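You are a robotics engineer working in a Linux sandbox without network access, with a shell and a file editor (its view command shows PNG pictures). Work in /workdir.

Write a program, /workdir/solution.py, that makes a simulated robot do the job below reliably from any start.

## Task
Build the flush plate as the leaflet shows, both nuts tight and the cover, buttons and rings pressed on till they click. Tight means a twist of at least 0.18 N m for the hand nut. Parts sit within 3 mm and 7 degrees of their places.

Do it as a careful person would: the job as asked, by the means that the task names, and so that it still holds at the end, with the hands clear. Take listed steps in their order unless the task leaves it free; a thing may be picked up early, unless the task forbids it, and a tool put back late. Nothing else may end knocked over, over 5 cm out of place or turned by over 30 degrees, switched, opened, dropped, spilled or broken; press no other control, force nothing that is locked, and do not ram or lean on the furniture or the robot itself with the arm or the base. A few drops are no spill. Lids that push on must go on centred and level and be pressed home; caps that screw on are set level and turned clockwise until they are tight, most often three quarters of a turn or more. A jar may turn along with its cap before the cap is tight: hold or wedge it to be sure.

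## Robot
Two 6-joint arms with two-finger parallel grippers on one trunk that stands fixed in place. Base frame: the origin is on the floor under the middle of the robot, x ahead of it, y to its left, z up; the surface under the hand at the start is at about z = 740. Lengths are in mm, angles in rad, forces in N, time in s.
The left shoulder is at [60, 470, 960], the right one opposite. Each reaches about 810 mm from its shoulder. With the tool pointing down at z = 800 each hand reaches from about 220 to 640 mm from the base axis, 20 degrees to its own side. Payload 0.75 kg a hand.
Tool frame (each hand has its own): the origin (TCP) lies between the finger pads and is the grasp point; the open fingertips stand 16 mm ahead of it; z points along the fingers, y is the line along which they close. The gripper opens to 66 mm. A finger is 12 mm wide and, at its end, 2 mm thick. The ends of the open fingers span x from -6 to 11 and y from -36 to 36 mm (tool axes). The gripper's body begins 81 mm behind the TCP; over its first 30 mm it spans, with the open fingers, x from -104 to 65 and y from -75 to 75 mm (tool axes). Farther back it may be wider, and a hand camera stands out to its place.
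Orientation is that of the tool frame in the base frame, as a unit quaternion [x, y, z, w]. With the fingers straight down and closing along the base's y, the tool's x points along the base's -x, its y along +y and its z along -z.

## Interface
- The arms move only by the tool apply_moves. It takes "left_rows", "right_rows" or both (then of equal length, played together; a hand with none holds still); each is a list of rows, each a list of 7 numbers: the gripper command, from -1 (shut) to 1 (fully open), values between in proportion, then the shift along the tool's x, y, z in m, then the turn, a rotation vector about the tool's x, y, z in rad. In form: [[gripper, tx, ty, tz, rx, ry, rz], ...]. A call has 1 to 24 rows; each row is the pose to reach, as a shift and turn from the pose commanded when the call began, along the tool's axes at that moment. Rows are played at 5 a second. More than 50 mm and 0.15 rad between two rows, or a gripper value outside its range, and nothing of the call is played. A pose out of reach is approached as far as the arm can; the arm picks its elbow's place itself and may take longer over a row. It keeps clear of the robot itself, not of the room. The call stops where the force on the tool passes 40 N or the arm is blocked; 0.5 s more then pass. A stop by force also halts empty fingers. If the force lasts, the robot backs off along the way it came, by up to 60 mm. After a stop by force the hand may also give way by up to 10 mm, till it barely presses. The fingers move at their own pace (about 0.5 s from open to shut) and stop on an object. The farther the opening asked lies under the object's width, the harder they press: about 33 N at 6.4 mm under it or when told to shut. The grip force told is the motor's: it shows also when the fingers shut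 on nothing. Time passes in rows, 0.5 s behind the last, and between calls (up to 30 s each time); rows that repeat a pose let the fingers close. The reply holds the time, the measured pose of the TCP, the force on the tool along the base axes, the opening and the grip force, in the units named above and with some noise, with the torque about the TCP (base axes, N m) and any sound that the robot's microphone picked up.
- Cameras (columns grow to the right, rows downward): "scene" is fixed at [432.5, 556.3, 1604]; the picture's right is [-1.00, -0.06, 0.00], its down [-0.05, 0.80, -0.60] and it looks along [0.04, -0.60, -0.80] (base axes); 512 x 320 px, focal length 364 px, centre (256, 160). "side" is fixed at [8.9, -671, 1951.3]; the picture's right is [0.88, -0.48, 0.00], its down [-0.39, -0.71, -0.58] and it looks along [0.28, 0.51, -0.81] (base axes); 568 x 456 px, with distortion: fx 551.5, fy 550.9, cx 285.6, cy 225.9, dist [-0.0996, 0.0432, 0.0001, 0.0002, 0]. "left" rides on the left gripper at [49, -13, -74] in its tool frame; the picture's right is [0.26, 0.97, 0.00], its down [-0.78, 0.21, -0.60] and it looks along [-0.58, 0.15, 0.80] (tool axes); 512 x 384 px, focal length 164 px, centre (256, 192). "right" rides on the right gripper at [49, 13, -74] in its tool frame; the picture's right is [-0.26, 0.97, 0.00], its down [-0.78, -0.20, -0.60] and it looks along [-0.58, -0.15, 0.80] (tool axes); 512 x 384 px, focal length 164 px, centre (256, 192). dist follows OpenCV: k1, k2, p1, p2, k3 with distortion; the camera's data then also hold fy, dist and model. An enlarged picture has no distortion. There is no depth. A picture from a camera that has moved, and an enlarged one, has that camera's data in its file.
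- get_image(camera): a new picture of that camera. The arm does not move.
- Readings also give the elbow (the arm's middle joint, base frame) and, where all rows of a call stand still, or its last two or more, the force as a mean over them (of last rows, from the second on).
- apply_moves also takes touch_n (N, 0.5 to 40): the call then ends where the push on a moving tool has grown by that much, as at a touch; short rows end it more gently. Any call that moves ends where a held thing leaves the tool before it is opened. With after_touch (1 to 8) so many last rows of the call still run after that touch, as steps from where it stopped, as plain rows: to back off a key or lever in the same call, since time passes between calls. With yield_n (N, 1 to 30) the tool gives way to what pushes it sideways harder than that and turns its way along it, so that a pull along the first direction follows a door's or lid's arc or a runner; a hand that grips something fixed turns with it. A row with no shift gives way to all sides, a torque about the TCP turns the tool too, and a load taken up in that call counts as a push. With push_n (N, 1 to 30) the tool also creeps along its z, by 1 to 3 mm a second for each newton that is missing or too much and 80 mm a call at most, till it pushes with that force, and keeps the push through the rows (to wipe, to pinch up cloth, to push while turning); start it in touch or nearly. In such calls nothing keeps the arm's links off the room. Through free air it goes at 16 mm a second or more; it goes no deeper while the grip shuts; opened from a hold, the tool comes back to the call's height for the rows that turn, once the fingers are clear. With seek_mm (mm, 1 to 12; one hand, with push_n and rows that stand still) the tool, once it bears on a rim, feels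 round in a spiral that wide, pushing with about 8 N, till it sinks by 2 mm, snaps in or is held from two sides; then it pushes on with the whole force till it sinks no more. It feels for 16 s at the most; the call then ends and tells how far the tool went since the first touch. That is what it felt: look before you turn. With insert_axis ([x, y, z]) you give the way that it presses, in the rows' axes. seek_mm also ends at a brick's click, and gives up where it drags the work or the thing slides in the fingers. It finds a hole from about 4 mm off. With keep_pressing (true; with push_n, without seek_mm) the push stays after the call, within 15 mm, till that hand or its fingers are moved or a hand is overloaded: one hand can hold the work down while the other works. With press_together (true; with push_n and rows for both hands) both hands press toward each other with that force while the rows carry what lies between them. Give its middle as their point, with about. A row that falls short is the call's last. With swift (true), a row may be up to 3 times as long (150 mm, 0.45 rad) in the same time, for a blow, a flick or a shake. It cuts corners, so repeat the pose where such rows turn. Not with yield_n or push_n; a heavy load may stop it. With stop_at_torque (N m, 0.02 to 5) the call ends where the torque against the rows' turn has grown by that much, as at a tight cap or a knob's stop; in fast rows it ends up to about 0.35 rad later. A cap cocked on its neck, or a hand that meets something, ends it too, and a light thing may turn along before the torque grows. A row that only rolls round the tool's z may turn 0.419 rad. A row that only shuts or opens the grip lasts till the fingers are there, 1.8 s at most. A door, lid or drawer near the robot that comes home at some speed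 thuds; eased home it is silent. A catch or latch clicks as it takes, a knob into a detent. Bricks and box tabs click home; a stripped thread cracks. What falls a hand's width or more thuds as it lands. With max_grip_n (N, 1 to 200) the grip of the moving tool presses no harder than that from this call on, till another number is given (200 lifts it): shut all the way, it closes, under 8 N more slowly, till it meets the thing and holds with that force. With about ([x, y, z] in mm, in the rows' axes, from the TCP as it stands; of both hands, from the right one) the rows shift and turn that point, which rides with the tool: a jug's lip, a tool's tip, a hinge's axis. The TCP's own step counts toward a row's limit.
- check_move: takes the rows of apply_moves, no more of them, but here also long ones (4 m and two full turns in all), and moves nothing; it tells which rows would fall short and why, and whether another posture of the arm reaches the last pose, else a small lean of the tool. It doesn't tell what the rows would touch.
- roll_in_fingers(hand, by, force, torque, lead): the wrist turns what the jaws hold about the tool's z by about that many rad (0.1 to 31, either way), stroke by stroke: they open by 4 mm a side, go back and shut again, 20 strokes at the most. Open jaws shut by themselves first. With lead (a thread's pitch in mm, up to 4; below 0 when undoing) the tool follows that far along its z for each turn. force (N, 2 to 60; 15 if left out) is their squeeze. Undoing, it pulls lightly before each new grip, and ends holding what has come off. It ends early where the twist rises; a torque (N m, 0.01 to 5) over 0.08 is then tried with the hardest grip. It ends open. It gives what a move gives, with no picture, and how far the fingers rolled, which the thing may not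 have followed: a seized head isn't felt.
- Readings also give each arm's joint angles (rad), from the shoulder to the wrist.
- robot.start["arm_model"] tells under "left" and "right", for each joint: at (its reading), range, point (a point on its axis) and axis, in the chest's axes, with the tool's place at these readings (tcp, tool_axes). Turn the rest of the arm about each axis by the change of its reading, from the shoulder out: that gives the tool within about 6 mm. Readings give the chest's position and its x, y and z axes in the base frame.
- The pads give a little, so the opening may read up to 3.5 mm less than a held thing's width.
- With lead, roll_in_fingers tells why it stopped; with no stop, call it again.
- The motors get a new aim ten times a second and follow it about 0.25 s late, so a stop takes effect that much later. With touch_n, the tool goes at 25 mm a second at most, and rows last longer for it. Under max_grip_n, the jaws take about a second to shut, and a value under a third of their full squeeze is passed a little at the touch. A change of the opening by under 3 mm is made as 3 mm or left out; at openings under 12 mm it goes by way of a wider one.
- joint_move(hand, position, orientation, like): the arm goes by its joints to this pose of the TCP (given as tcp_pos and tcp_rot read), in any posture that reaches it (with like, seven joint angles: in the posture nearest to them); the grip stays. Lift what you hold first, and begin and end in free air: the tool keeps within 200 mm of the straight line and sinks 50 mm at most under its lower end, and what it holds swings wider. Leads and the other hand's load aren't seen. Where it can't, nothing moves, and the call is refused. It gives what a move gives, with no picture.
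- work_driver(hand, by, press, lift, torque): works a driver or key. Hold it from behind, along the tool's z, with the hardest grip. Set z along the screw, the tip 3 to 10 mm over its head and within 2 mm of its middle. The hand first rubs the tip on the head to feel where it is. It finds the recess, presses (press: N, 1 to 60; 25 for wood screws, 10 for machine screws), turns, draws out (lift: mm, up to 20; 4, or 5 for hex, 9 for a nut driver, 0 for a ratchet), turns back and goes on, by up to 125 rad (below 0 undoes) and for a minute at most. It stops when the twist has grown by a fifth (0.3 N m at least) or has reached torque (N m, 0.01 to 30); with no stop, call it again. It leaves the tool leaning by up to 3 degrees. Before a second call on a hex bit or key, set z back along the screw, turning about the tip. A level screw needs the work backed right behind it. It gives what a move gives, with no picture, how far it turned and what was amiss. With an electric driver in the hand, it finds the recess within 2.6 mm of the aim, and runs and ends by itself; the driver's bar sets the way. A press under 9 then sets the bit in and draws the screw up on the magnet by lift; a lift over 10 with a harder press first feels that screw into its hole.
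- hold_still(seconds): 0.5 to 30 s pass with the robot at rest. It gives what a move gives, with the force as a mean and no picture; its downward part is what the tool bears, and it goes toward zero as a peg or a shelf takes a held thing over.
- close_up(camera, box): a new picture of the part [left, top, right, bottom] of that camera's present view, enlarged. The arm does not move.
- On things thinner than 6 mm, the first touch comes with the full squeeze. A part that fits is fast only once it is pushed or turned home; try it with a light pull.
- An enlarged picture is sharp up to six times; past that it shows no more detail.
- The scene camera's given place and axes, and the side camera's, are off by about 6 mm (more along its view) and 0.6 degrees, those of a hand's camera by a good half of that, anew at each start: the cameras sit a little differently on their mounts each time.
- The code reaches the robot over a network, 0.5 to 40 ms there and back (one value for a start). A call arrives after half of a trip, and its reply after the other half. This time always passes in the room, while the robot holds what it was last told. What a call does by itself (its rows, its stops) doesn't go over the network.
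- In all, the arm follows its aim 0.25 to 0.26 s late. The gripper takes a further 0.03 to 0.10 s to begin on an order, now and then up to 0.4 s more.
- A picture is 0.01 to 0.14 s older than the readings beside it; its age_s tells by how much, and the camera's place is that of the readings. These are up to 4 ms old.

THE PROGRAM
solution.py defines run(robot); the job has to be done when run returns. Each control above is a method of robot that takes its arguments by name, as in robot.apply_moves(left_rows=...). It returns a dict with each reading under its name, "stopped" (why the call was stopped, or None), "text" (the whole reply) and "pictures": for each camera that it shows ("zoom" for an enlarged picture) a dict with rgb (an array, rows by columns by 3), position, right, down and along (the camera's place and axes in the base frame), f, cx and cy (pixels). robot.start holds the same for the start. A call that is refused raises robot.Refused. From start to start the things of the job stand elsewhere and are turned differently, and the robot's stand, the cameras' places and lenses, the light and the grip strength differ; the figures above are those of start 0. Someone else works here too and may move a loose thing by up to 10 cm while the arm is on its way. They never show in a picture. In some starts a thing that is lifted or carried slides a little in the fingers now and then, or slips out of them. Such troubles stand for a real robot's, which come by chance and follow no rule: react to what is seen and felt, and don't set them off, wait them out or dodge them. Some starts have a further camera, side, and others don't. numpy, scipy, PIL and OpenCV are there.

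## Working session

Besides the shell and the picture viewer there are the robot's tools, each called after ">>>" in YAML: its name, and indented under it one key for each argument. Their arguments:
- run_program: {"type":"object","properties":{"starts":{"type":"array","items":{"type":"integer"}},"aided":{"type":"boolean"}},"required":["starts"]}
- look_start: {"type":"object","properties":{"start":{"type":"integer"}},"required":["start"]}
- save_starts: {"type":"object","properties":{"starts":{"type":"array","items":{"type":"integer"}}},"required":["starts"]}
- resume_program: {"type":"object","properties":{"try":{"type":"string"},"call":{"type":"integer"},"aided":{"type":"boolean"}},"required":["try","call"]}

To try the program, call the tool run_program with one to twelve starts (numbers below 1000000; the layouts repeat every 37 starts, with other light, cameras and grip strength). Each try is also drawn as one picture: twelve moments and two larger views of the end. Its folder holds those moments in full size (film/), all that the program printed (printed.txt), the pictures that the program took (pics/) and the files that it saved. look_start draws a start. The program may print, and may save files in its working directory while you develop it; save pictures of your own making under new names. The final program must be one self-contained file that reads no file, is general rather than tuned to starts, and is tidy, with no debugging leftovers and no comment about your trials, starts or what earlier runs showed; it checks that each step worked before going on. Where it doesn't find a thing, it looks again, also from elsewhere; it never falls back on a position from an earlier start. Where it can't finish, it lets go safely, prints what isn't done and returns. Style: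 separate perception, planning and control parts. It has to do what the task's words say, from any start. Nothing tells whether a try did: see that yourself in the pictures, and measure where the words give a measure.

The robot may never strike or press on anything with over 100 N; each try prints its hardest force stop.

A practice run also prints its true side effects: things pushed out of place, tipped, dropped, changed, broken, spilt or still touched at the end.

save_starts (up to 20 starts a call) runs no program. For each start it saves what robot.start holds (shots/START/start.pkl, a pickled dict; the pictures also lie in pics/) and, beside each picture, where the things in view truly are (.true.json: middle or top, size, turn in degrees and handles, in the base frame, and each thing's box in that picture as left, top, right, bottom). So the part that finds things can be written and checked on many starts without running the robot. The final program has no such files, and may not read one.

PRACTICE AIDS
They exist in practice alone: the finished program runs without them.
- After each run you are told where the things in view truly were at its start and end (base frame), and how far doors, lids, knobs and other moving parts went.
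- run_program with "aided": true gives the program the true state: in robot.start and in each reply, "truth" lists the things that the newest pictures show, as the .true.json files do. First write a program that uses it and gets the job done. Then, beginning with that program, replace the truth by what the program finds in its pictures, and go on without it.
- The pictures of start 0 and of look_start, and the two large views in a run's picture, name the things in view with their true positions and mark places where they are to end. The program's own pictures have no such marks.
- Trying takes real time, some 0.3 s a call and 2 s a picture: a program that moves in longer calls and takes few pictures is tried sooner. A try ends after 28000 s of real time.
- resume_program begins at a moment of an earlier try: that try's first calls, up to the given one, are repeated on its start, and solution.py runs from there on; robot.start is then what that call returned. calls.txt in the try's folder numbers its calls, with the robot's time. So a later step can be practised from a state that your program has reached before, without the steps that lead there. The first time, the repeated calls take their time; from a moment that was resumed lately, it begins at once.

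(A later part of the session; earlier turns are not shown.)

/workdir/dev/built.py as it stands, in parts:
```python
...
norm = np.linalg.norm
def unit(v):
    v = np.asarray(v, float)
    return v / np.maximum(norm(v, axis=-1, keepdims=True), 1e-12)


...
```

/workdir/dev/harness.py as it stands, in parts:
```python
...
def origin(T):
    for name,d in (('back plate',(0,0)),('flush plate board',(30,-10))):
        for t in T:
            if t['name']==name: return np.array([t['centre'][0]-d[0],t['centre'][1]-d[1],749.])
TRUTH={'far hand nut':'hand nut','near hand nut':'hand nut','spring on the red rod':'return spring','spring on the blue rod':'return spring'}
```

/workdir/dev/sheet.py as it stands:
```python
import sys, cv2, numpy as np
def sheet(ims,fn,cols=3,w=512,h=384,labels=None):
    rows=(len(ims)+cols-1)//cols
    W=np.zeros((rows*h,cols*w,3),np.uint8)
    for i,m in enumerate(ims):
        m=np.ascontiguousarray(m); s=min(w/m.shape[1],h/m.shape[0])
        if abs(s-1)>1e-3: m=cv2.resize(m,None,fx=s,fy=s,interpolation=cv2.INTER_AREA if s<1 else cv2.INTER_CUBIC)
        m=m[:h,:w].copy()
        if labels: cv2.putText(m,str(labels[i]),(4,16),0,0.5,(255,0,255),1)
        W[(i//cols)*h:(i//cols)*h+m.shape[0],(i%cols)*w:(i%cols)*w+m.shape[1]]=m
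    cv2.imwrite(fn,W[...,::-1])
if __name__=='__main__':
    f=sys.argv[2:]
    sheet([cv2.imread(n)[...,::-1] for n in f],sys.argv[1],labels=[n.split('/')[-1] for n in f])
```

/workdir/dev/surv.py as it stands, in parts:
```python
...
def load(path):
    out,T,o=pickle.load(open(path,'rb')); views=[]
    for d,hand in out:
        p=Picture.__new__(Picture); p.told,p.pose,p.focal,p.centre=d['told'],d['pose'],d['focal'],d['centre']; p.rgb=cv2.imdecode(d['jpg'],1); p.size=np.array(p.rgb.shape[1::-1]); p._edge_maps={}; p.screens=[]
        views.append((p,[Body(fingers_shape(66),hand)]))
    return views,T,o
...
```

```bash
cd /workdir && grep -B7 -A3 "Trying again" runs/039_start15/o.txt | cut -c1-170; echo; grep -B16 -A3 "Trying again" runs/039_start6/o.txt | cut -c1-170; echo;  grep -B22 -A8 "Trying again" runs/039_start4/o.txt | cut -c1-170; grep -h evidence runs/039_*/o.txt | awk '{k=$2; for(i=1;i<=NF;i++) if($i ~ /\]$/){e=$(i+1); break}; a[k]=a[k]" "e} END{for(k in a) print k,a[k]}'
```

```text
      locate left [ 0.3  -0.04 -0.07  0.59  0.85 -2.22] share 0.71 n 893
[212]   part far hand nut [-0.07 -0.22  0.12  0.12  0.2  -0.  ] share 0.84 n 385 [41.3  -0.03 18.51]
     truth far hand nut [42.  1. 26.] yaw 82.0 tilt 0 [18. 35.]
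[213] FIT near hand nut cpu 43 04:26:49 clock 375.5
[213] TAKE near hand nut left tilt 15 w 27.2 cost 0.2 from [-107.28  269.16    0.06] to [-42.   0.  26.]
   LOSE near hand nut
[216]   part near hand nut [ 0.24  3.69 -0.04  0.01 -0.01 -0.  ] share 0.10 n 423 None
Trying again: the near hand nut is not where it was expected.
[216] SURVEY 0
      locate right [ 2.72  1.53 -3.08  3.97  9.02  2.18] share 0.61 n 470
    search NUT  2.7s 0.57 [-115  210    0] t0

        rub 1.5 h -0.3 Fz 4.5
        rub 2.2 h 0.2 Fz 4.3
        rub 3.0 h 0.1 Fz 2.8
[471]   held [ 0.8   0.   -1.4   0.15  0.15 -0.14] share 0.70 n 188 at [-3.21 43.57 40.19] axis [5.96 1.96] gap 17.3
[474]     up 2 h 8.3 [ 1.04 -0.31  0.   -9.01 -5.83  0.8 ]
      locate left [-0.09 -0.27 -0.01 -0.04  0.39 -0.13] share 0.69 n 1945
[477]   held [-0.23 -0.04  0.31 -0.37  0.    0.09] share 0.68 n 204 at [ 1.31 39.75 50.38] axis [-6.09  0.99] gap 17.3
[477]     up 0 h 8.4 [ 0.29  0.63  0.   -9.05 -3.88 -0.  ]
[482]     low 5 h 0.5 [  0.61  -1.53   0.   -13.04  -8.88   3.8 ] Fz 4.1
[485]   held [ 0.17 -0.07 -0.6  -1.91 -0.08  0.45] share 0.75 n 152 at [-0.77 43.27 16.84] axis [ 4.64 -7.73] gap 17.3
[489]   part spring on the red rod [-0.31  0.45  0.41  0.07 -0.26  0.  ] share 0.80 n 161 [-0.31 42.45 18.41]
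     truth spring on the red rod [ 1. 40. 25.] yaw -54.0 tilt 0 [18. 32.]
[489] FIT spring on the blue rod cpu 67 04:33:15 clock None
[489] TAKE spring on the blue rod left tilt 25 w 18 cost 1.3 from [-105.41  268.19    0.44] to [  0. -42.  20.]
   LOSE spring on the blue rod
[492]   part spring on the blue rod [ -5.67 -12.76   0.68   0.     0.     0.  ] share 0.04 n 167 None
Trying again: the spring on the blue rod is not where it was expected.
[492] SURVEY 0
    search SPRING  2.7s 0.56 [-134  223    0] t0
    search SPRING  1.6s 0.56 [-134  223    0] t0

[753] TAKE small trim ring right tilt 35 w 47.3 cost 2.1 from [-139.48 -296.1    -0.36] to [  0. -42.  44.]
      locate right [ -0.19  -2.67   1.35 -10.41  -5.51  -4.06] share 0.65 n 140
[757]   part small trim ring [ 0.18 -2.33 -1.58  2.51 -1.29  0.  ] share 0.80 n 714 [-139.29 -298.42   -1.94]
     truth small trim ring [-137. -298.    5.] yaw -138.0 tilt 0 [ 0. 11.]
[759]     up 1 h 3.3 [-0.23  0.08  0.    5.7  -7.45 -0.76]
[762]     low 3 h 0.7 [-0.21  0.22  0.    4.94 -4.97 -1.04] Fz 3.4
[766]   held [-0.96 -0.24 -0.04 -8.02 -3.53  5.49] share 0.71 n 825 at [-137.47 -294.63   26.94] axis [-11.19 -17.38] gap 45.4
      locate right [-2.7   1.74  1.1  -5.55  9.86  0.67] share 0.62 n 892
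[770]   held [ 0.1  -0.05 -0.04 -0.53 -1.14  0.4 ] share 0.69 n 824 at [  4.39 -45.18  83.76] axis [-3.13  1.  ] gap 45.4
[773]     up 2 h 2.4 [ 0.43 -0.24  0.    9.82 -5.26 -2.98]
      locate right [ 0.26 -0.43 -0.78  2.61 -1.67 -0.18] share 0.71 n 1109
[776]   held [ 0.05  0.01 -0.08  1.56  1.98 -1.09] share 0.69 n 827 at [ -0.1  -41.48  58.69] axis [ 3.75 11.49] gap 45.4
[776]     up 0 h 2.7 [ 0.5  -0.08  0.   14.44 -6.43  0.  ]
[779]     low 3 h 0.1 [-0.77 -1.21  0.    2.33 -4.12 -0.12] Fz 4.3
[782]   held [ 0.13  0.06 -0.3  -1.86 -1.43  1.29] share 0.87 n 561 at [  0.67 -41.3   43.72] axis [7.93 1.53] gap 45.4
[786]   part small trim ring [ 0.57  0.6  -0.45 -3.68  2.46  0.  ] share 0.81 n 570 [  0.56 -41.42  41.55]
     truth small trim ring [  3. -44.  48.] yaw -49.0 tilt 0 [42. 53.]
[786] PRESS small trim ring
      locate left [ 0.22 -0.82  0.39  2.22  1.27  0.3 ] share 0.72 n 713
[794]     up 1 h 0.9 [ 0.47 -0.79  0.   -6.05 -9.47 -5.75]
[806]   part small trim ring [-0.71 -0.82  0.31  6.46 -0.63 -0.  ] share 0.82 n 609 [ -0.15 -42.2   41.86]
     truth small trim ring [  2. -44.  48.] yaw -47.0 tilt 0 [42. 53.]
Trying again: the small trim ring did not click home.
[806] PRESS small trim ring
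      locate left [ 0.21  0.18 -0.28 -0.89  0.65  0.62] share 0.81 n 699
[813]     up 3 h 3.1 [  0.81   0.55   0.   -10.19 -12.95   0.59]
   HEARD 'snap'
[821]   part small trim ring [ 0.25 -0.29 -1.13 -0.43 -0.46 -0.  ] share 0.79 n 600 [  0.1  -42.49  40.74]
     truth small trim ring [  3. -44.  47.] yaw -46.0 tilt 0 [41. 52.]
The flush plate is built.
NUT  0.71 0.65 0.78 0.74 0.75 0.70 0.73 0.68 0.76 0.70 0.80 0.78 0.76 0.67
BRACE  0.72 0.81 0.77 0.79 0.77 0.82 0.82
RED_ROD  0.71 0.75 0.69 0.77 0.76 0.80 0.79
SPRING  0.84 0.84 0.77 0.69 0.61 0.67 0.71 0.73 0.78 0.73 0.81 0.72 0.85 0.48
BLUE_ROD  0.64 0.78 0.66 0.65 0.77 0.80 0.67
```

```bash
cd /workdir && awk '/FIT spring on the red/,/FIT cover/' runs/039_start3/o.txt | cut -c1-150 | grep -v "^    search\|locate" | head -120
```

```text
[383] FIT spring on the red rod cpu 59 04:31:10 clock None
[383] TAKE spring on the red rod right tilt 5 w 18 cost 0.0 from [-126.06  131.12    0.39] to [ 0. 42. 20.]
[389]   part spring on the red rod [-0.64 -1.3  -0.7   0.   -0.   -0.  ] share 0.59 n 206 [-126.7   129.82   -0.32]
     truth spring on the red rod [-125.  132.    7.] yaw 87.0 tilt 0 [ 0. 14.]
[392]     up 2 h 4.1 [-0.08  0.35  0.   12.89 -1.64  1.38]
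[395]     low 3 h -0.4 [-0.1   0.23  0.    8.67 -1.28  0.53] Fz 3.9
[399]   held [-0.22  0.17 -1.61  1.76 -0.2  -0.25] share 0.70 n 197 at [-126.72  130.38   28.16] axis [-7.   -6.64] gap 16.8
[402]   held [-0.21 -0.01  0.69  4.79  0.05 -0.32] share 0.60 n 196 at [ 1.1  41.99 74.43] axis [-6.15 -1.14] gap 16.8
[404]     up 1 h 7.5 [  0.9   -0.39  -0.     6.31 -11.42   1.14]
[407]   held [-0.2  -0.14  0.87  7.69 -3.21 -0.53] share 0.62 n 196 at [ 0.89 44.94 48.48] axis [-5.94 -2.34] gap 16.8
[410]     up 3 h 0.4 [-0.63  0.35  0.    0.2   6.18 -1.01]
[414]     low 4 h -0.3 [ 1.22  1.39  0.    7.63 -1.71 -4.35] Fz 2.5
[417]   held [-0.38 -0.    0.98  1.16  0.01 -0.08] share 0.74 n 140 at [-0.54 41.78 18.  ] axis [-1.04  7.28] gap 16.8
[421]   part spring on the red rod [-0.69 -0.57 -0.05  0.13 -0.17  0.  ] share 0.77 n 148 [-0.69 41.43 17.95]
     truth spring on the red rod [ 0. 43. 25.] yaw 78.0 tilt 0 [18. 32.]
[421] FIT spring on the blue rod cpu 63 04:31:51 clock None
[421] TAKE spring on the blue rod left tilt 40 w 18 cost 2.5 from [-131.52  319.76   -0.68] to [ -0. -42.  20.]
[425]   part spring on the blue rod [-2.5  -1.88 -1.56 -0.   -0.   -0.  ] share 0.80 n 161 [-134.02  317.88   -2.24]
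     truth spring on the blue rod [-131.  320.    7.] yaw 97.0 tilt 0 [ 0. 14.]
[428]     up 2 h 2.1 [ 1.    0.36  0.    2.   -9.46  1.68]
[431]     low 3 h -0.4 [ 0.3  -0.63  0.    4.19 -7.6   3.87] Fz 2.8
[435]   held [-0.17  0.8  -0.75  0.62  0.29 -0.74] share 0.71 n 156 at [-131.96  315.45   27.07] axis [-4.88  4.33] gap 16.6
[439]   held [-0.05  0.09  0.32  1.93  0.04 -1.51] share 0.66 n 150 at [  0.23 -39.45  65.47] axis [ 14.14 -15.32] gap 16.6
[440]     up 0 h 12.4 [  0.54  -1.17   0.   -17.99 -13.96   0.  ]
[443]   held [-0.09  0.2   0.22  3.99  0.09 -3.22] share 0.69 n 144 at [  0.18 -43.21  54.51] axis [10.05 -0.03] gap 16.6
[448]     up 5 h 5.1 [  0.77   1.18   0.   -10.09  -8.17  -1.08]
[450]     low 2 h 22.5 [-1.06  1.45  0.   -2.02 -1.04  4.3 ] Fz 7.0
        rub 1.5 h -0.3 Fz 8.2
        rub 2.2 h -0.3 Fz 7.7
        rub 3.0 h -0.4 Fz 8.1
[456]   held [-0.67 -0.12  1.12 -0.23  0.12  0.39] share 0.74 n 145 at [  0.01 -44.4   40.31] axis [ 7.83 -6.67] gap 16.6
[457]     up 0 h 3.8 [-0.64  1.6   0.   -7.12 -8.47 -0.  ]
[460]   held [ 0.02  0.03 -0.05  2.28  0.01 -2.  ] share 0.70 n 144 at [ -0.17 -44.41  46.15] axis [ 9.05 -0.85] gap 16.6
[463]     up 3 h 5.4 [  0.09   0.38   0.   -10.94   1.33   1.37]
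[465]     low 2 h 21.8 [ 1.43 -0.1   0.   -3.32 -0.22  5.56] Fz 5.9
        rub 1.5 h 0.3 Fz 8.7
        rub 2.2 h 0.1 Fz 7.5
        rub 3.0 h 0.2 Fz 8.8
[471]   held [-0.01  0.    0.02 -0.6   0.01  0.51] share 0.75 n 144 at [ -0.82 -43.98  40.47] axis [ 3.34 -5.08] gap 16.6
[472]     up 0 h 3.3 [ 0.62  0.51  0.   -7.25 -3.18  0.  ]
[475]   held [-0.04 -0.02  0.08 -2.    0.01  1.78] share 0.73 n 145 at [ -1.37 -43.36  45.73] axis [-0.2 -4.1] gap 16.6
[476]     up 1 h 3.1 [ 0.5   0.36  0.   -7.42 -5.11  2.42]
[478]     low 2 h 21.9 [-1.21  0.7   0.   -5.85 -0.8  -2.75] Fz 6.1
        rub 1.5 h -0.1 Fz 7.0
        rub 2.2 h -0.3 Fz 7.6
        rub 3.0 h -0.3 Fz 7.6
[484]   held [ 0.05  0.   -0.14  0.38  0.06 -0.33] share 0.73 n 145 at [ -0.82 -42.5   40.35] axis [ 7.93 -8.57] gap 16.6
[485]     up 0 h 3.3 [-0.18  0.61  0.   -6.27 -7.59 -0.  ]
[488]   held [ 0.02 -0.01 -0.06  0.27  0.   -0.22] share 0.71 n 145 at [ -0.74 -43.49  45.81] axis [ 6.66 -0.73] gap 16.6
[489]     up 1 h 3.5 [ 0.45 -0.39 -0.   -6.33 -7.98  0.72]
[492]     low 3 h 22.1 [-0.9   0.66  0.   -1.88 -3.09 -0.75] Fz 8.6
        rub 1.5 h -0.1 Fz 7.9
        rub 2.2 h -0.2 Fz 6.5
        rub 3.0 h -0.2 Fz 7.5
[498]   held [-0.01  0.    0.04 -0.87 -0.02  0.73] share 0.74 n 145 at [ -0.8  -42.22  40.21] axis [ 3.97 -4.82] gap 16.6
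[499]     up 0 h 1.5 [-0.1  -0.67  0.   -3.62 -2.98 -0.  ]
[502]   held [-0.07  0.01  0.17 -1.51 -0.01  1.32] share 0.75 n 145 at [ -0.96 -41.89  43.88] axis [ 1.25 -2.87] gap 16.6
[507]     up 5 h 7.0 [ 0.9   1.34  0.   -4.31 -6.49  1.59]
[510]     low 3 h 21.6 [-1.05  1.61  0.    8.68  3.01  1.4 ] Fz 6.9
        rub 1.5 h -0.0 Fz 8.4
        rub 2.2 h 0.0 Fz 7.4
        rub 3.0 h -0.1 Fz 6.8
[516]   held [ 0.11 -0.04 -0.33  1.21  0.06 -0.97] share 0.69 n 146 at [ -1.84 -42.67  40.36] axis [ 5.79 -5.55] gap 16.6
Trying again: the spring on the blue rod does not go in.
[520]   held [ 0.36  0.29 -0.21 -3.29 -0.04  2.19] share 0.81 n 143 at [-39.88 -38.89  52.91] axis [-6.82 -3.38] gap 16.6
[523]     up 2 h 3.8 [  1.18   0.35   0.    -5.43 -12.21  -2.35]
[527]     low 4 h 0.6 [-1.07  2.09  0.    1.86 -6.28 -0.58] Fz 3.6
[532]   part spring on the blue rod [-2.02  4.5  -0.57  0.    0.    0.  ] share 0.70 n 114 [-41.   -37.22   7.43]
     truth spring on the blue rod [-40. -36.  15.] yaw 161.0 tilt 0 [ 8. 22.]
[532] TAKE spring on the blue rod right tilt -10 w 18 cost 0.2 from [-41.   -37.22   7.43] to [  0. -42.  20.]
[537]   part spring on the blue rod [-0.02 -0.24 -0.38  0.    0.    0.  ] share 0.62 n 188 [-41.02 -37.46   7.05]
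     truth spring on the blue rod [-40. -36.  15.] yaw 161.0 tilt 0 [ 8. 22.]
[539]     up 1 h 1.0 [ 0.58  0.87  0.    8.05 -7.33  1.72]
[542]     low 3 h 0.2 [ 0.44  0.73  0.   12.63 -5.77  1.95] Fz 3.3
[546]   held [ 0.06 -0.04  0.86 14.82 -0.27  2.62] share 0.75 n 192 at [-39.82 -35.95  33.38] axis [-7.07 -6.8 ] gap 17.2
[549]   held [ 1.52  0.27 -3.03 -4.76  0.32 -0.8 ] share 0.79 n 196 at [ -0.13 -40.01  77.14] axis [ 3.18 -6.4 ] gap 17.2
[551]     up 1 h 7.3 [ 1.02 -0.05  0.   10.71 -7.46 -6.79]
[554]   held [-0.02  0.    0.01 -5.25  0.01 -0.96] share 0.76 n 193 at [  0.84 -39.37  49.55] axis [ 1.25 -3.66] gap 17.2
[558]     up 4 h 4.0 [-0.34  0.37  0.    9.27 -5.38 -0.82]
[562]     low 4 h 1.4 [-0.01  0.73  0.   10.99 -8.19 -0.77] Fz 5.2
[565]   held [-0.86 -0.26  1.38  0.66  0.04 -0.14] share 0.78 n 143 at [  0.8  -41.55  17.77] axis [10.45  5.89] gap 17.2
[569]   part spring on the blue rod [ 0.81  0.53  0.01  0.07 -0.01  0.  ] share 0.80 n 165 [  0.81 -41.47  18.01]
     truth spring on the blue rod [  1. -40.  25.] yaw 105.0 tilt 0 [18. 32.]
[569] INSPECT
[569] CLOSER [ 0.  0. 25.] 65
    evidence BRACE [0. 0. 8.] 0.79 [0.11 0.5  7.71]
    evidence NUT [42.  0. 18.] 0.73 [42.06 -0.16 18.1 ]
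    evidence NUT [-42.   0.  18.] 0.68 [-42.03  -0.14  18.13]
    evidence RED_ROD [ 0. 42.  8.] 0.77 [-0.34 41.78  7.94]
    evidence BLUE_ROD [  0. -42.   8.] 0.65 [ -0.15 -41.91   7.95]
    evidence SPRING [ 0. 42. 18.] 0.71 [-0.72 41.3  18.15]
    evidence SPRING [  0. -42.  18.] 0.73 [  0.55 -41.63  17.75]
[578] FIT cover plate cpu 78 04:36:12 clock None
```

```bash
cd /workdir/dev && cat > tr.py <<'E'
"""print truth of a named thing over a call range: tr.py run name a b"""
from harness import *
first,calls=pickle.load(open(glob.glob('/workdir/runs/%s*/log.pkl'%sys.argv[1])[0],'rb'))
o=origin(calls[0][2]['truth']); last=None
for n,c in enumerate(calls,first):
    if int(sys.argv[3])<=n<=int(sys.argv[4]) and c[2].get('truth'):
        s=' | '.join('%s y%.0f t%s %s'%(np.array(t['centre'])-o,t['yaw'],t.get('tilt'),np.array(t['foot_top_z'])-749) for t in c[2]['truth'] if any(k in t['name'] for k in sys.argv[2].split(',')))
        if s!=last: print(n,s)
        last=s
E
python tr.py 039_start3 "spring,blue" 424 520; python - <<'E'
import cv2,numpy as np
from sheet import sheet
sheet([cv2.imread('/workdir/runs/039_start3/'+f)[...,::-1] for f in ('v0435_held.jpg','v0443_held.jpg','v0471_held.jpg','v0498_held.jpg')],'/tmp/a.jpg',cols=2,w=640,h=480)
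E
```

```text
424 [ 0. 43. 25.] y78 t0 [18. 32.] | [  0. -41.  25.] y24 t0 [ 8. 42.] | [-131.  320.    7.] y97 t0 [ 0. 14.]
432 [ 0. 43. 25.] y78 t0 [18. 32.] | [  0. -41.  25.] y24 t0 [ 8. 42.] | [-131.  322.    9.] y101 t1 [ 1. 16.]
433 [ 0. 43. 25.] y78 t0 [18. 32.] | [  0. -41.  25.] y24 t0 [ 8. 42.] | [-128.  318.   36.] y101 t1 [29. 43.]
436 [ 0. 43. 25.] y78 t0 [18. 32.] | [  0. -41.  25.] y24 t0 [ 8. 42.] | [-86.  74.  93.] y173 t19 [ 83. 103.]
437 [ 0. 43. 25.] y78 t0 [18. 32.] | [  0. -41.  25.] y24 t0 [ 8. 42.] | [ -1. -36.  73.] y-169 t1 [66. 81.]
440 [ 0. 43. 25.] y78 t0 [18. 32.] | [  0. -41.  25.] y24 t0 [ 8. 42.] | [ -2. -40.  63.] y-169 t0 [55. 70.]
444 [ 0. 43. 25.] y78 t0 [18. 32.] | [  0. -41.  25.] y24 t1 [ 8. 42.] | [ -3. -38.  49.] y-169 t1 [42. 56.]
445 [ 0. 43. 25.] y78 t0 [18. 32.] | [  0. -41.  25.] y24 t0 [ 8. 42.] | [ -3. -37.  49.] y-169 t1 [42. 56.]
446 [ 0. 43. 25.] y78 t0 [18. 32.] | [  0. -41.  25.] y24 t0 [ 8. 42.] | [ -4. -39.  50.] y-169 t1 [43. 57.]
447 [ 0. 43. 25.] y78 t0 [18. 32.] | [  0. -41.  25.] y24 t0 [ 8. 42.] | [ -4. -39.  54.] y-169 t1 [47. 62.]
448 [ 0. 43. 25.] y78 t0 [18. 32.] | [  0. -41.  25.] y24 t0 [ 8. 42.] | [ -3. -41.  56.] y-169 t1 [49. 63.]
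449 [ 0. 43. 25.] y78 t0 [18. 32.] | [  0. -41.  25.] y24 t0 [ 8. 42.] | [ -3. -39.  49.] y-170 t1 [42. 57.]
450 [ 0. 43. 25.] y78 t0 [18. 32.] | [  1. -41.  25.] y24 t2 [ 8. 42.] | [ -2. -40.  49.] y-170 t1 [42. 56.]
451 [ 0. 43. 25.] y78 t0 [18. 32.] | [  0. -41.  25.] y24 t1 [ 8. 42.] | [ -3. -39.  49.] y-169 t1 [42. 56.]
452 [ 0. 43. 25.] y78 t0 [18. 32.] | [  0. -40.  25.] y24 t0 [ 8. 42.] | [ -3. -39.  49.] y-169 t1 [42. 56.]
453 [ 0. 43. 25.] y78 t0 [18. 32.] | [  0. -41.  25.] y24 t1 [ 8. 42.] | [ -3. -39.  49.] y-169 t1 [42. 56.]
454 [ 0. 43. 25.] y78 t0 [18. 32.] | [  0. -41.  25.] y24 t2 [ 8. 42.] | [ -2. -40.  49.] y-169 t1 [42. 56.]
457 [ 0. 43. 25.] y78 t0 [18. 32.] | [  0. -40.  25.] y24 t0 [ 8. 42.] | [ -3. -40.  55.] y-169 t0 [48. 62.]
461 [ 0. 43. 25.] y78 t0 [18. 32.] | [  0. -40.  25.] y24 t0 [ 8. 42.] | [ -3. -37.  50.] y-169 t1 [43. 58.]
462 [ 0. 43. 25.] y78 t0 [18. 32.] | [  0. -40.  25.] y24 t0 [ 8. 42.] | [ -2. -38.  56.] y-169 t1 [48. 63.]
463 [ 0. 43. 25.] y78 t0 [18. 32.] | [  0. -40.  25.] y24 t0 [ 8. 42.] | [ -3. -39.  56.] y-169 t1 [49. 63.]
464 [ 0. 43. 25.] y78 t0 [18. 32.] | [  0. -40.  25.] y24 t0 [ 8. 42.] | [ -5. -38.  51.] y-169 t1 [44. 58.]
465 [ 0. 43. 25.] y78 t0 [18. 32.] | [  0. -40.  25.] y24 t0 [ 8. 42.] | [ -5. -37.  49.] y-170 t1 [42. 56.]
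466 [ 0. 43. 25.] y78 t0 [18. 32.] | [  1. -41.  25.] y24 t3 [ 8. 42.] | [ -4. -39.  49.] y-169 t1 [42. 56.]
467 [ 0. 43. 25.] y78 t0 [18. 32.] | [  0. -41.  25.] y24 t1 [ 8. 42.] | [ -4. -38.  49.] y-169 t1 [42. 56.]
468 [ 0. 43. 25.] y78 t0 [18. 32.] | [  0. -41.  25.] y24 t1 [ 8. 42.] | [ -4. -39.  49.] y-169 t1 [42. 56.]
469 [ 0. 43. 25.] y78 t0 [18. 32.] | [  1. -41.  25.] y24 t3 [ 8. 42.] | [ -3. -39.  49.] y-169 t1 [42. 56.]
472 [ 0. 43. 25.] y78 t0 [18. 32.] | [  0. -41.  25.] y24 t0 [ 8. 42.] | [ -4. -39.  54.] y-169 t1 [47. 61.]
476 [ 0. 43. 25.] y78 t0 [18. 32.] | [  0. -41.  25.] y24 t0 [ 8. 42.] | [ -4. -38.  54.] y-169 t0 [47. 61.]
477 [ 0. 43. 25.] y78 t0 [18. 32.] | [  0. -41.  25.] y24 t1 [ 8. 42.] | [ -3. -37.  49.] y-169 t1 [42. 56.]
478 [ 0. 43. 25.] y78 t0 [18. 32.] | [  1. -41.  25.] y25 t3 [ 8. 42.] | [ -2. -38.  49.] y-169 t1 [42. 56.]
479 [ 0. 43. 25.] y78 t0 [18. 32.] | [  1. -41.  25.] y25 t2 [ 8. 42.] | [ -3. -38.  49.] y-169 t0 [42. 56.]
480 [ 0. 43. 25.] y78 t0 [18. 32.] | [  1. -41.  25.] y24 t0 [ 8. 42.] | [ -3. -38.  49.] y-169 t1 [42. 56.]
481 [ 0. 43. 25.] y78 t0 [18. 32.] | [  0. -41.  25.] y24 t0 [ 8. 42.] | [ -3. -38.  49.] y-169 t1 [42. 56.]
482 [ 0. 43. 25.] y78 t0 [18. 32.] | [  0. -41.  25.] y24 t1 [ 8. 42.] | [ -3. -38.  49.] y-169 t1 [42. 56.]
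485 [ 0. 43. 25.] y78 t0 [18. 32.] | [  0. -41.  25.] y24 t0 [ 8. 42.] | [ -3. -39.  54.] y-169 t0 [47. 61.]
489 [ 0. 43. 25.] y78 t0 [18. 32.] | [  0. -41.  25.] y24 t0 [ 8. 42.] | [ -3. -38.  54.] y-169 t0 [47. 61.]
490 [ 0. 43. 25.] y78 t0 [18. 32.] | [  0. -41.  25.] y24 t0 [ 8. 42.] | [ -3. -38.  53.] y-169 t0 [46. 60.]
491 [ 0. 43. 25.] y78 t0 [18. 32.] | [  1. -41.  25.] y24 t1 [ 8. 42.] | [ -3. -37.  49.] y-169 t1 [42. 56.]
492 [ 0. 43. 25.] y78 t0 [18. 32.] | [  1. -42.  25.] y24 t3 [ 8. 42.] | [ -2. -38.  49.] y-169 t0 [42. 56.]
493 [ 0. 42. 25.] y78 t0 [18. 32.] | [  1. -42.  25.] y24 t3 [ 8. 42.] | [ -2. -39.  49.] y-169 t0 [42. 56.]
494 [ 0. 42. 25.] y78 t0 [18. 32.] | [  1. -41.  25.] y24 t1 [ 8. 42.] | [ -3. -38.  49.] y-169 t0 [42. 56.]
495 [ 0. 42. 25.] y78 t0 [18. 32.] | [  0. -41.  25.] y25 t0 [ 8. 42.] | [ -3. -38.  49.] y-169 t0 [42. 56.]
496 [ 0. 42. 25.] y78 t0 [18. 32.] | [  0. -41.  25.] y25 t1 [ 8. 42.] | [ -3. -38.  49.] y-169 t0 [42. 56.]
499 [ 0. 42. 25.] y78 t0 [18. 32.] | [  0. -41.  25.] y25 t0 [ 8. 42.] | [ -3. -38.  52.] y-169 t0 [45. 60.]
503 [ 0. 42. 25.] y78 t0 [18. 32.] | [  0. -41.  25.] y25 t0 [ 8. 42.] | [ -3. -38.  55.] y-169 t0 [48. 62.]
504 [ 0. 42. 25.] y78 t0 [18. 32.] | [  0. -41.  25.] y25 t0 [ 8. 42.] | [  0. -38.  58.] y-169 t1 [51. 65.]
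505 [ 0. 42. 25.] y78 t0 [18. 32.] | [  0. -41.  25.] y25 t0 [ 8. 42.] | [ -1. -39.  59.] y-169 t0 [51. 66.]
506 [ 0. 42. 25.] y78 t0 [18. 32.] | [  0. -41.  25.] y25 t0 [ 8. 42.] | [ -3. -40.  59.] y-169 t1 [52. 66.]
507 [ 0. 42. 25.] y78 t0 [18. 32.] | [  0. -41.  25.] y25 t0 [ 8. 42.] | [ -4. -40.  58.] y-169 t0 [51. 65.]
508 [ 0. 42. 25.] y78 t0 [18. 32.] | [  0. -41.  25.] y25 t0 [ 8. 42.] | [ -3. -40.  53.] y-168 t0 [46. 60.]
509 [ 0. 42. 25.] y78 t0 [18. 32.] | [  0. -41.  25.] y25 t0 [ 8. 42.] | [ -4. -39.  49.] y-169 t0 [42. 56.]
510 [ 0. 42. 25.] y78 t0 [18. 32.] | [  1. -41.  25.] y24 t2 [ 8. 42.] | [ -2. -39.  49.] y-169 t1 [42. 56.]
511 [ 0. 42. 25.] y78 t0 [18. 32.] | [  1. -41.  25.] y24 t0 [ 8. 42.] | [ -3. -39.  49.] y-169 t0 [42. 56.]
512 [ 0. 42. 25.] y78 t0 [18. 32.] | [  0. -41.  25.] y24 t0 [ 8. 42.] | [ -4. -39.  49.] y-169 t0 [42. 56.]
513 [ 0. 42. 25.] y78 t0 [18. 32.] | [  0. -41.  25.] y24 t0 [ 8. 42.] | [ -4. -38.  49.] y-169 t0 [42. 56.]
514 [ 0. 42. 25.] y78 t0 [18. 32.] | [  0. -41.  25.] y25 t0 [ 8. 42.] | [ -4. -39.  49.] y-169 t0 [42. 56.]
517 [ 0. 42. 25.] y78 t0 [18. 32.] | [  0. -41.  25.] y25 t0 [ 8. 42.] | [ -4. -38.  55.] y-169 t0 [48. 62.]
518 [ 0. 42. 25.] y78 t0 [18. 32.] | [  0. -41.  25.] y25 t0 [ 8. 42.] | [-40. -34.  62.] y161 t1 [54. 69.]
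```

View /tmp/a.jpg

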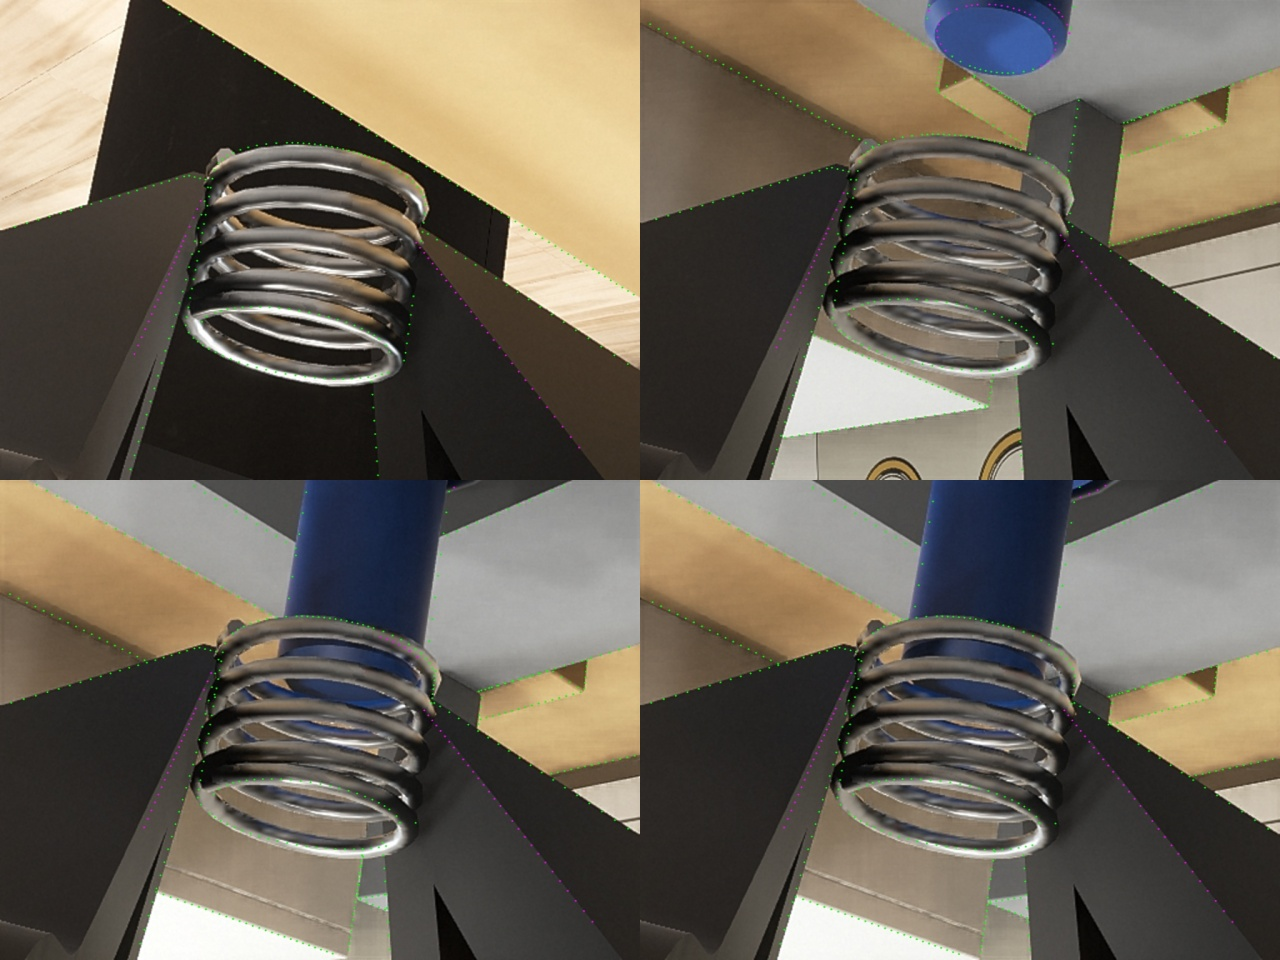

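```bash
cd /workdir/dev && cat > t17.py <<'E'
"""believed vs true position of the load near its place"""
from harness import *
import re
want=sys.argv[1]
for d in sorted(glob.glob('/workdir/runs/%s*'%sys.argv[2])):
    try: first,calls=pickle.load(open(d+'/log.pkl','rb'))
    except Exception: continue
    name=None; out={}
    for l in open(d+'/o.txt'):
        m=re.match(r'\[(\d+)\] TAKE (.*) (left|right) tilt (\S+)',l)
        if m: name,side,tilt=m[2],m[3],m[4]; key=(name[-12:],side,tilt,m[1])
        m=re.match(r'\[(\d+)\]   held .* at \[(.*?)\]',l)
        if m and want in name:
            n=int(m[1]); p=np.array(m[2].split(),float); c=calls[n-first][2]; T=c.get('truth') or []
            if norm(p[:2])>50 or p[2]>75: continue
            br=[t for t in T if t['name']=='cross brace']; me=[t for t in T if t['name']==TRUTH.get(name,name)]
            if not br or not me: continue
            o=np.r_[br[0]['centre'][:2],749]; h={'spring':7,'nut':8.5,'rod':17,'button':12,'ring':5.5}[want.strip()]
            t=min((np.array(t['centre'])-o-(0,0,h) for t in me),key=lambda t:norm(t-p))
            ray=np.array(c['pictures']['zoom']['along']); cam=np.array(c['pictures']['zoom']['position']); ray=unit(np.array(t)+o+(0,0,h)-cam)
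            out.setdefault(key,[]).append(np.r_[p-t,(p-t)@ray])
    for k,v in out.items(): print(d.split('/')[-1],k,len(v),np.mean(v,0))
E
python t17.py spring 03[6-9]; python t17.py nut 039;  python t17.py rod 039 | grep push
```

```text
036_start19 (' the red rod', 'left', '0', '391') 2 [ 0.02  0.43 -0.54  0.4 ]
036_start19 ('the blue rod', 'left', '10', '431') 2 [ 1.87 -1.38 -2.04  2.93]
036_start5 (' the red rod', 'left', '0', '389') 1 [-0.75  0.75  0.33 -0.7 ]
036_start5 ('the blue rod', 'left', '15', '425') 2 [-0.92  1.08 -0.48 -0.54]
036_start7 (' the red rod', 'left', '35', '483') 2 [-0.56  0.82  0.71 -1.18]
036_start8 (' the red rod', 'left', '0', '380') 2 [ 0.65 -0.6  -3.09  3.16]
036_start8 ('the blue rod', 'left', '0', '417') 2 [ 0.52 -0.14 -1.75  1.8 ]
037_start13 (' the red rod', 'left', '15', '465') 2 [ 1.4  -0.03 -0.81  1.46]
037_start13 ('the blue rod', 'left', '20', '496') 2 [ 1.17 -0.61 -1.02  1.63]
037_start14 (' the red rod', 'left', '25', '502') 2 [ 1.41 -1.14 -0.78  1.9 ]
037_start14 ('the blue rod', 'left', '45', '534') 2 [ 1.58 -2.   -0.23  2.31]
037_start16 (' the red rod', 'right', '35', '465') 1 [-0.25 -0.43  0.95 -0.84]
037_start16 ('the blue rod', 'right', '10', '524') 2 [0.87 0.89 0.   0.75]
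038_start1 (' the red rod', 'left', '5', '375') 2 [ 1.36 -0.73 -3.55  3.85]
038_start1 ('the blue rod', 'left', '15', '407') 2 [ 2.22 -0.29 -2.38  3.17]
038_start12 (' the red rod', 'left', '5', '382') 2 [ 1.23 -1.75 -3.18  3.6 ]
038_start12 ('the blue rod', 'left', '20', '415') 2 [-0.13 -0.41 -0.19  0.24]
038_start15 (' the red rod', 'left', '15', '403') 2 [ 2.36 -2.35 -3.82  5.  ]
038_start15 ('the blue rod', 'left', '25', '444') 2 [ 0.15  0.07  1.   -0.59]
038_start19 (' the red rod', 'left', '0', '370') 2 [ 1.75 -0.92 -2.63  3.13]
038_start19 ('the blue rod', 'left', '10', '410') 2 [ 1.84 -0.82 -1.82  2.48]
038_start20 (' the red rod', 'left', '35', '419') 2 [ 0.35  0.23 -0.03  0.16]
038_start20 ('the blue rod', 'right', '10', '480') 2 [ 1.71  2.12 -2.32  3.36]
038_start23 (' the red rod', 'left', '5', '492') 2 [ 0.6  -0.09 -0.89  1.06]
038_start23 ('the blue rod', 'left', '15', '532') 2 [ 1.97 -2.27 -3.54  4.64]
038_start4 (' the red rod', 'left', '10', '403') 2 [ 1.88 -2.54 -3.09  4.21]
038_start4 ('the blue rod', 'left', '25', '445') 2 [ 1.34 -2.07 -1.19  2.5 ]
038_start7 (' the red rod', 'left', '35', '472') 2 [-0.61  0.6   0.55 -1.01]
038_start7 ('the blue rod', 'right', '25', '532') 2 [ 2.19  1.3  -1.88  3.15]
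039_start10 (' the red rod', 'left', '10', '398') 3 [ 1.76 -1.17 -1.79  2.71]
039_start10 ('the blue rod', 'left', '25', '433') 5 [ 1.4  -0.52 -0.78  1.61]
039_start15 (' the red rod', 'left', '10', '478') 3 [ 1.44 -1.   -1.59  2.31]
039_start15 ('the blue rod', 'left', '25', '517') 3 [ 1.27 -0.63 -0.29  1.29]
039_start2 (' the red rod', 'left', '0', '385') 3 [ 1.76 -0.25 -1.49  2.11]
039_start2 ('the blue rod', 'left', '10', '422') 3 [ 1.75 -0.24 -1.52  2.22]
039_start3 (' the red rod', 'right', '5', '383') 3 [-0.18  0.9  -1.36  1.34]
039_start3 ('the blue rod', 'left', '40', '421') 11 [ 2.81 -2.14 -1.43  3.53]
039_start3 ('the blue rod', 'right', '-10', '532') 2 [ 0.32 -0.46  0.66 -0.61]
039_start4 (' the red rod', 'left', '10', '411') 3 [ 1.49 -0.03 -2.15  2.58]
039_start4 ('the blue rod', 'left', '25', '450') 7 [ 1.21 -0.45 -1.33  1.81]
039_start6 (' the red rod', 'left', '10', '405') 9 [ 1.68 -1.77 -2.4   3.31]
039_start6 ('the blue rod', 'left', '25', '560') 3 [ 0.4  -0.77 -0.55  0.91]
039_start9 (' the red rod', 'left', '20', '410') 5 [ 0.27 -0.32 -1.19  1.09]
039_start9 ('the blue rod', 'left', '35', '461') 5 [ 1.58 -3.79 -1.89  4.29]
039_start10 ('far hand nut', 'left', '25', '82') 3 [ 0.04  0.19  0.53 -0.41]
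039_start10 ('ear hand nut', 'left', '10', '206') 3 [ 0.57 -0.45  0.85 -0.25]
039_start11 ('far hand nut', 'left', '5', '84') 3 [ 0.27 -0.17  0.48 -0.22]
039_start11 ('ear hand nut', 'left', '0', '190') 3 [-0.11 -0.08  0.64 -0.58]
039_start15 ('far hand nut', 'left', '20', '86') 3 [ 0.69 -0.18  0.54  0.11]
039_start15 ('ear hand nut', 'left', '10', '284') 3 [ 0.65 -0.42 -0.06  0.51]
039_start2 ('far hand nut', 'left', '10', '83') 3 [ 0.44  0.6   0.4  -0.4 ]
039_start2 ('ear hand nut', 'left', '0', '198') 3 [ 0.76  0.24  0.46 -0.13]
039_start3 ('far hand nut', 'right', '5', '87') 3 [ 0.49 -0.2  -0.14  0.22]
039_start3 ('ear hand nut', 'right', '25', '191') 3 [0.05 0.63 0.36 0.12]
039_start4 ('far hand nut', 'left', '25', '89') 3 [-0.61  0.14  0.45 -0.73]
039_start4 ('ear hand nut', 'left', '10', '211') 3 [ 0.28 -0.1   0.23  0.  ]
039_start6 ('far hand nut', 'left', '25', '89') 3 [ 0.02  0.13  0.4  -0.28]
039_start6 ('ear hand nut', 'left', '15', '217') 3 [ 0.16  0.15  0.09 -0.03]
039_start9 ('far hand nut', 'right', '20', '92') 3 [ 0.05 -0.03  0.4  -0.24]
039_start9 ('ear hand nut', 'left', '20', '224') 3 [-0.96  0.25  0.65 -1.08]
039_start10 ('red push rod', 'left', '10', '320') 3 [0.67 0.17 0.22 0.09]
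039_start10 ('lue push rod', 'left', '25', '360') 3 [ 0.08 -0.25  0.    0.16]
039_start15 ('red push rod', 'left', '25', '405') 3 [ 0.32  0.11  0.4  -0.1 ]
039_start15 ('lue push rod', 'left', '25', '442') 3 [ 0.17 -0.07  0.13  0.04]
039_start2 ('red push rod', 'left', '0', '314') 3 [0.68 0.09 0.2  0.08]
039_start2 ('lue push rod', 'left', '10', '348') 3 [0.82 0.63 0.29 0.03]
039_start3 ('red push rod', 'right', '5', '313') 3 [-0.15  0.83  0.32 -0.06]
039_start3 ('lue push rod', 'left', '40', '346') 3 [ 0.5   1.15 -0.09 -0.63]
039_start4 ('red push rod', 'left', '10', '340') 3 [-0.26 -0.16  0.42 -0.45]
039_start4 ('lue push rod', 'left', '25', '375') 3 [-0.39  0.22 -0.02 -0.34]
039_start6 ('red push rod', 'left', '10', '331') 3 [ 0.09 -0.54  0.29 -0.05]
039_start6 ('lue push rod', 'right', '15', '366') 3 [-0.1  -0.81  0.51 -0.72]
039_start9 ('red push rod', 'left', '20', '341') 3 [ 0.2  -0.22  0.58 -0.21]
039_start9 ('lue push rod', 'left', '30', '378') 3 [-0.38 -0.15  0.25 -0.27]
```

```bash
cd /workdir/dev && grep -l -i "helix\|coil\|wire" *.py /tmp/*.py; wc -l t1[0-5].py; cat t12.py | head -70
```

```text
built.py
/tmp/e1.py
  33 t10.py
  44 t11.py
   9 t12.py
  21 t13.py
  13 t14.py
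   8 t15.py
 128 total
from offline import *
import resource
for n in (7,16,20):
    s,T=fake(n); p=s.scene.parts[0]; bodies=s.scene.obstacles(p); kind=p.kind
    t=time.time(); P,c=free_places(kind,bodies); print(len(P),time.time()-t,[(x[:3,3],round(np.degrees(yaw_of(x))),round(k,2)) for x,k in zip(P,c) if x[2,3]>0])
    for yaw in (45,135):
        pl=level(0,0,8,np.radians(yaw)); print(txt(plan_move(s.arms,kind,p.pose,pl,bodies)),txt(plan_move(s.arms,kind,pl,p.seat,bodies)))
    m=plan_relay(s.arms,kind,p.pose,p.seat,bodies); print(txt(m),m.place[:3,3],np.degrees(yaw_of(m.place)))
print(resource.getrusage(0).ru_maxrss/1e3)
```

```bash
cd /workdir/dev && cat t13.py; cat t11.py | head -50; ls -la /tmp/*.pkl
```

```text
from harness import *
import re
def ck(run,name):
    return restore(None,run,name),int(sorted(glob.glob('/workdir/runs/%s*/ck_*%s*'%(run,name)))[-1].split('ck_')[1][:4])
H=[];P=[]
for run in [d.split('/')[-1] for d in sorted(glob.glob('/workdir/runs/03[5-8]_*'))]:
    if run=='038_start1': run+='/../038_start1/.'
    try: first,calls=load_log(run)
    except Exception as e: continue
    L=open(glob.glob('/workdir/runs/%s*/o.txt'%run)[0]).read().split('\n')
    for name,nxt in (('spring_on_the_red','spring_on_the_blue'),('spring_on_the_blue','fit_cover')):
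        try: s,n0=ck(run,name); s2,n1=ck(run,nxt)
        except Exception as e: continue
        i=[k for k,l in enumerate(L) if l.startswith('[%d] TAKE'%n0)][0]; side=' right ' in L[i]
        l=[l for l in L[i:] if '  held' in l][0]; n=int(l[1:l.index(']')]); xyz=np.array(re.search(r'at \[(.*?)\]',l)[1].split(),float)
        a=s2.arms[side]; pic=a._placed(calls[n][2]['pictures']['zoom']); pic.screens=[Body(fingers_shape(17.6),a.pose)]; H.append((pic,xyz,a.pose))
        cam=[k for k in calls[n1-1][2]['pictures']][0]; a=s2.arms[cam=='right']
        wide=a._placed(calls[n1-1][2]['pictures'][cam]); a.gap=28; s2.scene.prepare(a,wide); pic=s2.scene.prepare(a,a._placed(calls[n1][2]['pictures']['zoom']))
        part=[p for p in s2.scene.parts if p.name.replace(' ','_').startswith(name)][0]
        P.append((run,name,pic,part.seat,[Body(b.shape,b.pose) for b in s2.scene.things(part)]))
pickle.dump((H,P),open('/tmp/springs.pkl','wb')); print(len(H),len(P))
from fitb import *
V=pickle.load(open('/workdir/runs/025_start6/views.pkl','rb'))
C=restore(None,'015','surveyed')
views=[]
for pics,tool in V:
    for p in pics: p.rgb=p.rgb.astype(np.float32)
    views.append((pics,level(0,0,-.8),[Body(fingers_shape(66),tool)]+C.loose))
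P=dict(hx=61,hy=94,top=7.7,bot=0,px0=51.1,px1=60.9,py0=84.1,py1=93.9,ptop=41,sp=42,sr=9.9,stop=18.2,sc=.9,si=6.3,sic=.9,tp=42,tr=2.95,ttop=34.2,tc=1,bx0=-160,by0=-339.5,by1=319.5,bz=0,
  hz=8,hx0=38,hx1=62.1,hx2=70,hy0=71,hy1=95.1,hy2=103,lx=103.3,ls=.26,ly0=-279,ly1=139,lz=1)
names=list(P)
import built
def line(self, p, q, face_a, face_b, crease=1.0):
    p, q = np.array(p, float), np.array(q, float)
    count = 8 * int(np.ceil(norm(q - p) / 30+.37))*3
    points = p + (q - p) * ((np.arange(count) + 0.5) / count)[:, None]
    self.edges = np.vstack([self.edges, self._samples(points, unit(q - p), unit(face_a), unit(face_b), norm(q - p) / count, crease)])
    return self
Shape.line=line
def make(x):
    class p: pass
    for k,v in zip(names,x): setattr(p,k,v)
    shape = Shape().box((-p.hx, -p.hy, p.bot), (p.hx, p.hy, p.top), 'tb')
    for a in (-1, 1):
        for b in (-1, 1):
            shape.box((a*p.px0, b*p.py0, p.top), (a*p.px1, b*p.py1, p.ptop), 'ts')
            shape.box((a*p.hx0,b*p.hy1,p.bz),(a*p.hx2,b*p.hy2,p.hz),'ts'); shape.box((a*p.hx1,b*p.hy0,p.bz),(a*p.hx2,b*p.hy2,p.hz),'ts')
        shape.lathe([(15,p.top),(p.sr,p.top),(p.sr,p.stop-p.sc),(p.sr-p.sc,p.stop),(p.si+p.sic,p.stop),(p.si,p.stop-p.sic),(p.si,p.top)],(0,a*p.sp))
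        shape.tube(p.si,p.sr,p.top,p.stop,(0,a*p.sp))
        shape.lathe([(p.tr,p.top),(p.tr,p.ttop-p.tc),(p.tr-p.tc,p.ttop),(0,p.ttop)],(a*p.tp,0)); shape.tube(0,p.tr,p.top,p.ttop,(a*p.tp,0))
    shape.box((p.bx0,p.by0,-9),(220,p.by1,p.bz),'t')
    low, high = [[np.array([p.lx + p.ls * z, y, z]) for y in (p.ly0, p.ly1)] for z in (p.lz, 296)]
    face = (-1, 0, 0.26)
    shape.line(*low, face, -Z).line(low[0], high[0], face, -Y).line(low[1], high[1], face, Y)
    return shape.hull(low + high + [(215, y, 0) for y in (p.ly0, p.ly1)])
sd=np.ones(len(names))*2
for k in ('hy','ptop'): sd[names.index(k)]=.02
sd[names.index('ls')]=.03
x,poses,steps=fit(views,make,list(P.values()),sd,names,reach=(8,6,5,4,3,2.5,2,2))
print(steps*MR)
ims=[]
for i in (0,1,6,8):
    for k in (0,3,-1):
        ims.append(draw(views[i][0][k],[Body(make(x),poses[i])],views[i][2],spacing=6))
sheet(ims,'/tmp/s.jpg',cols=3,w=600,h=450)
-rw-r--r-- 1 agent agent     60986 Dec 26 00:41 /tmp/007_start0.pkl
-rw-r--r-- 1 agent agent     60986 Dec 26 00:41 /tmp/007_start5.pkl
-rw-r--r-- 1 agent agent      1205 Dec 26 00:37 /tmp/G.pkl
-rw-r--r-- 1 agent agent  54048976 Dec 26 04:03 /tmp/springs.pkl
-rw-r--r-- 1 agent agent 113493838 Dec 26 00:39 /tmp/views.pkl
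```

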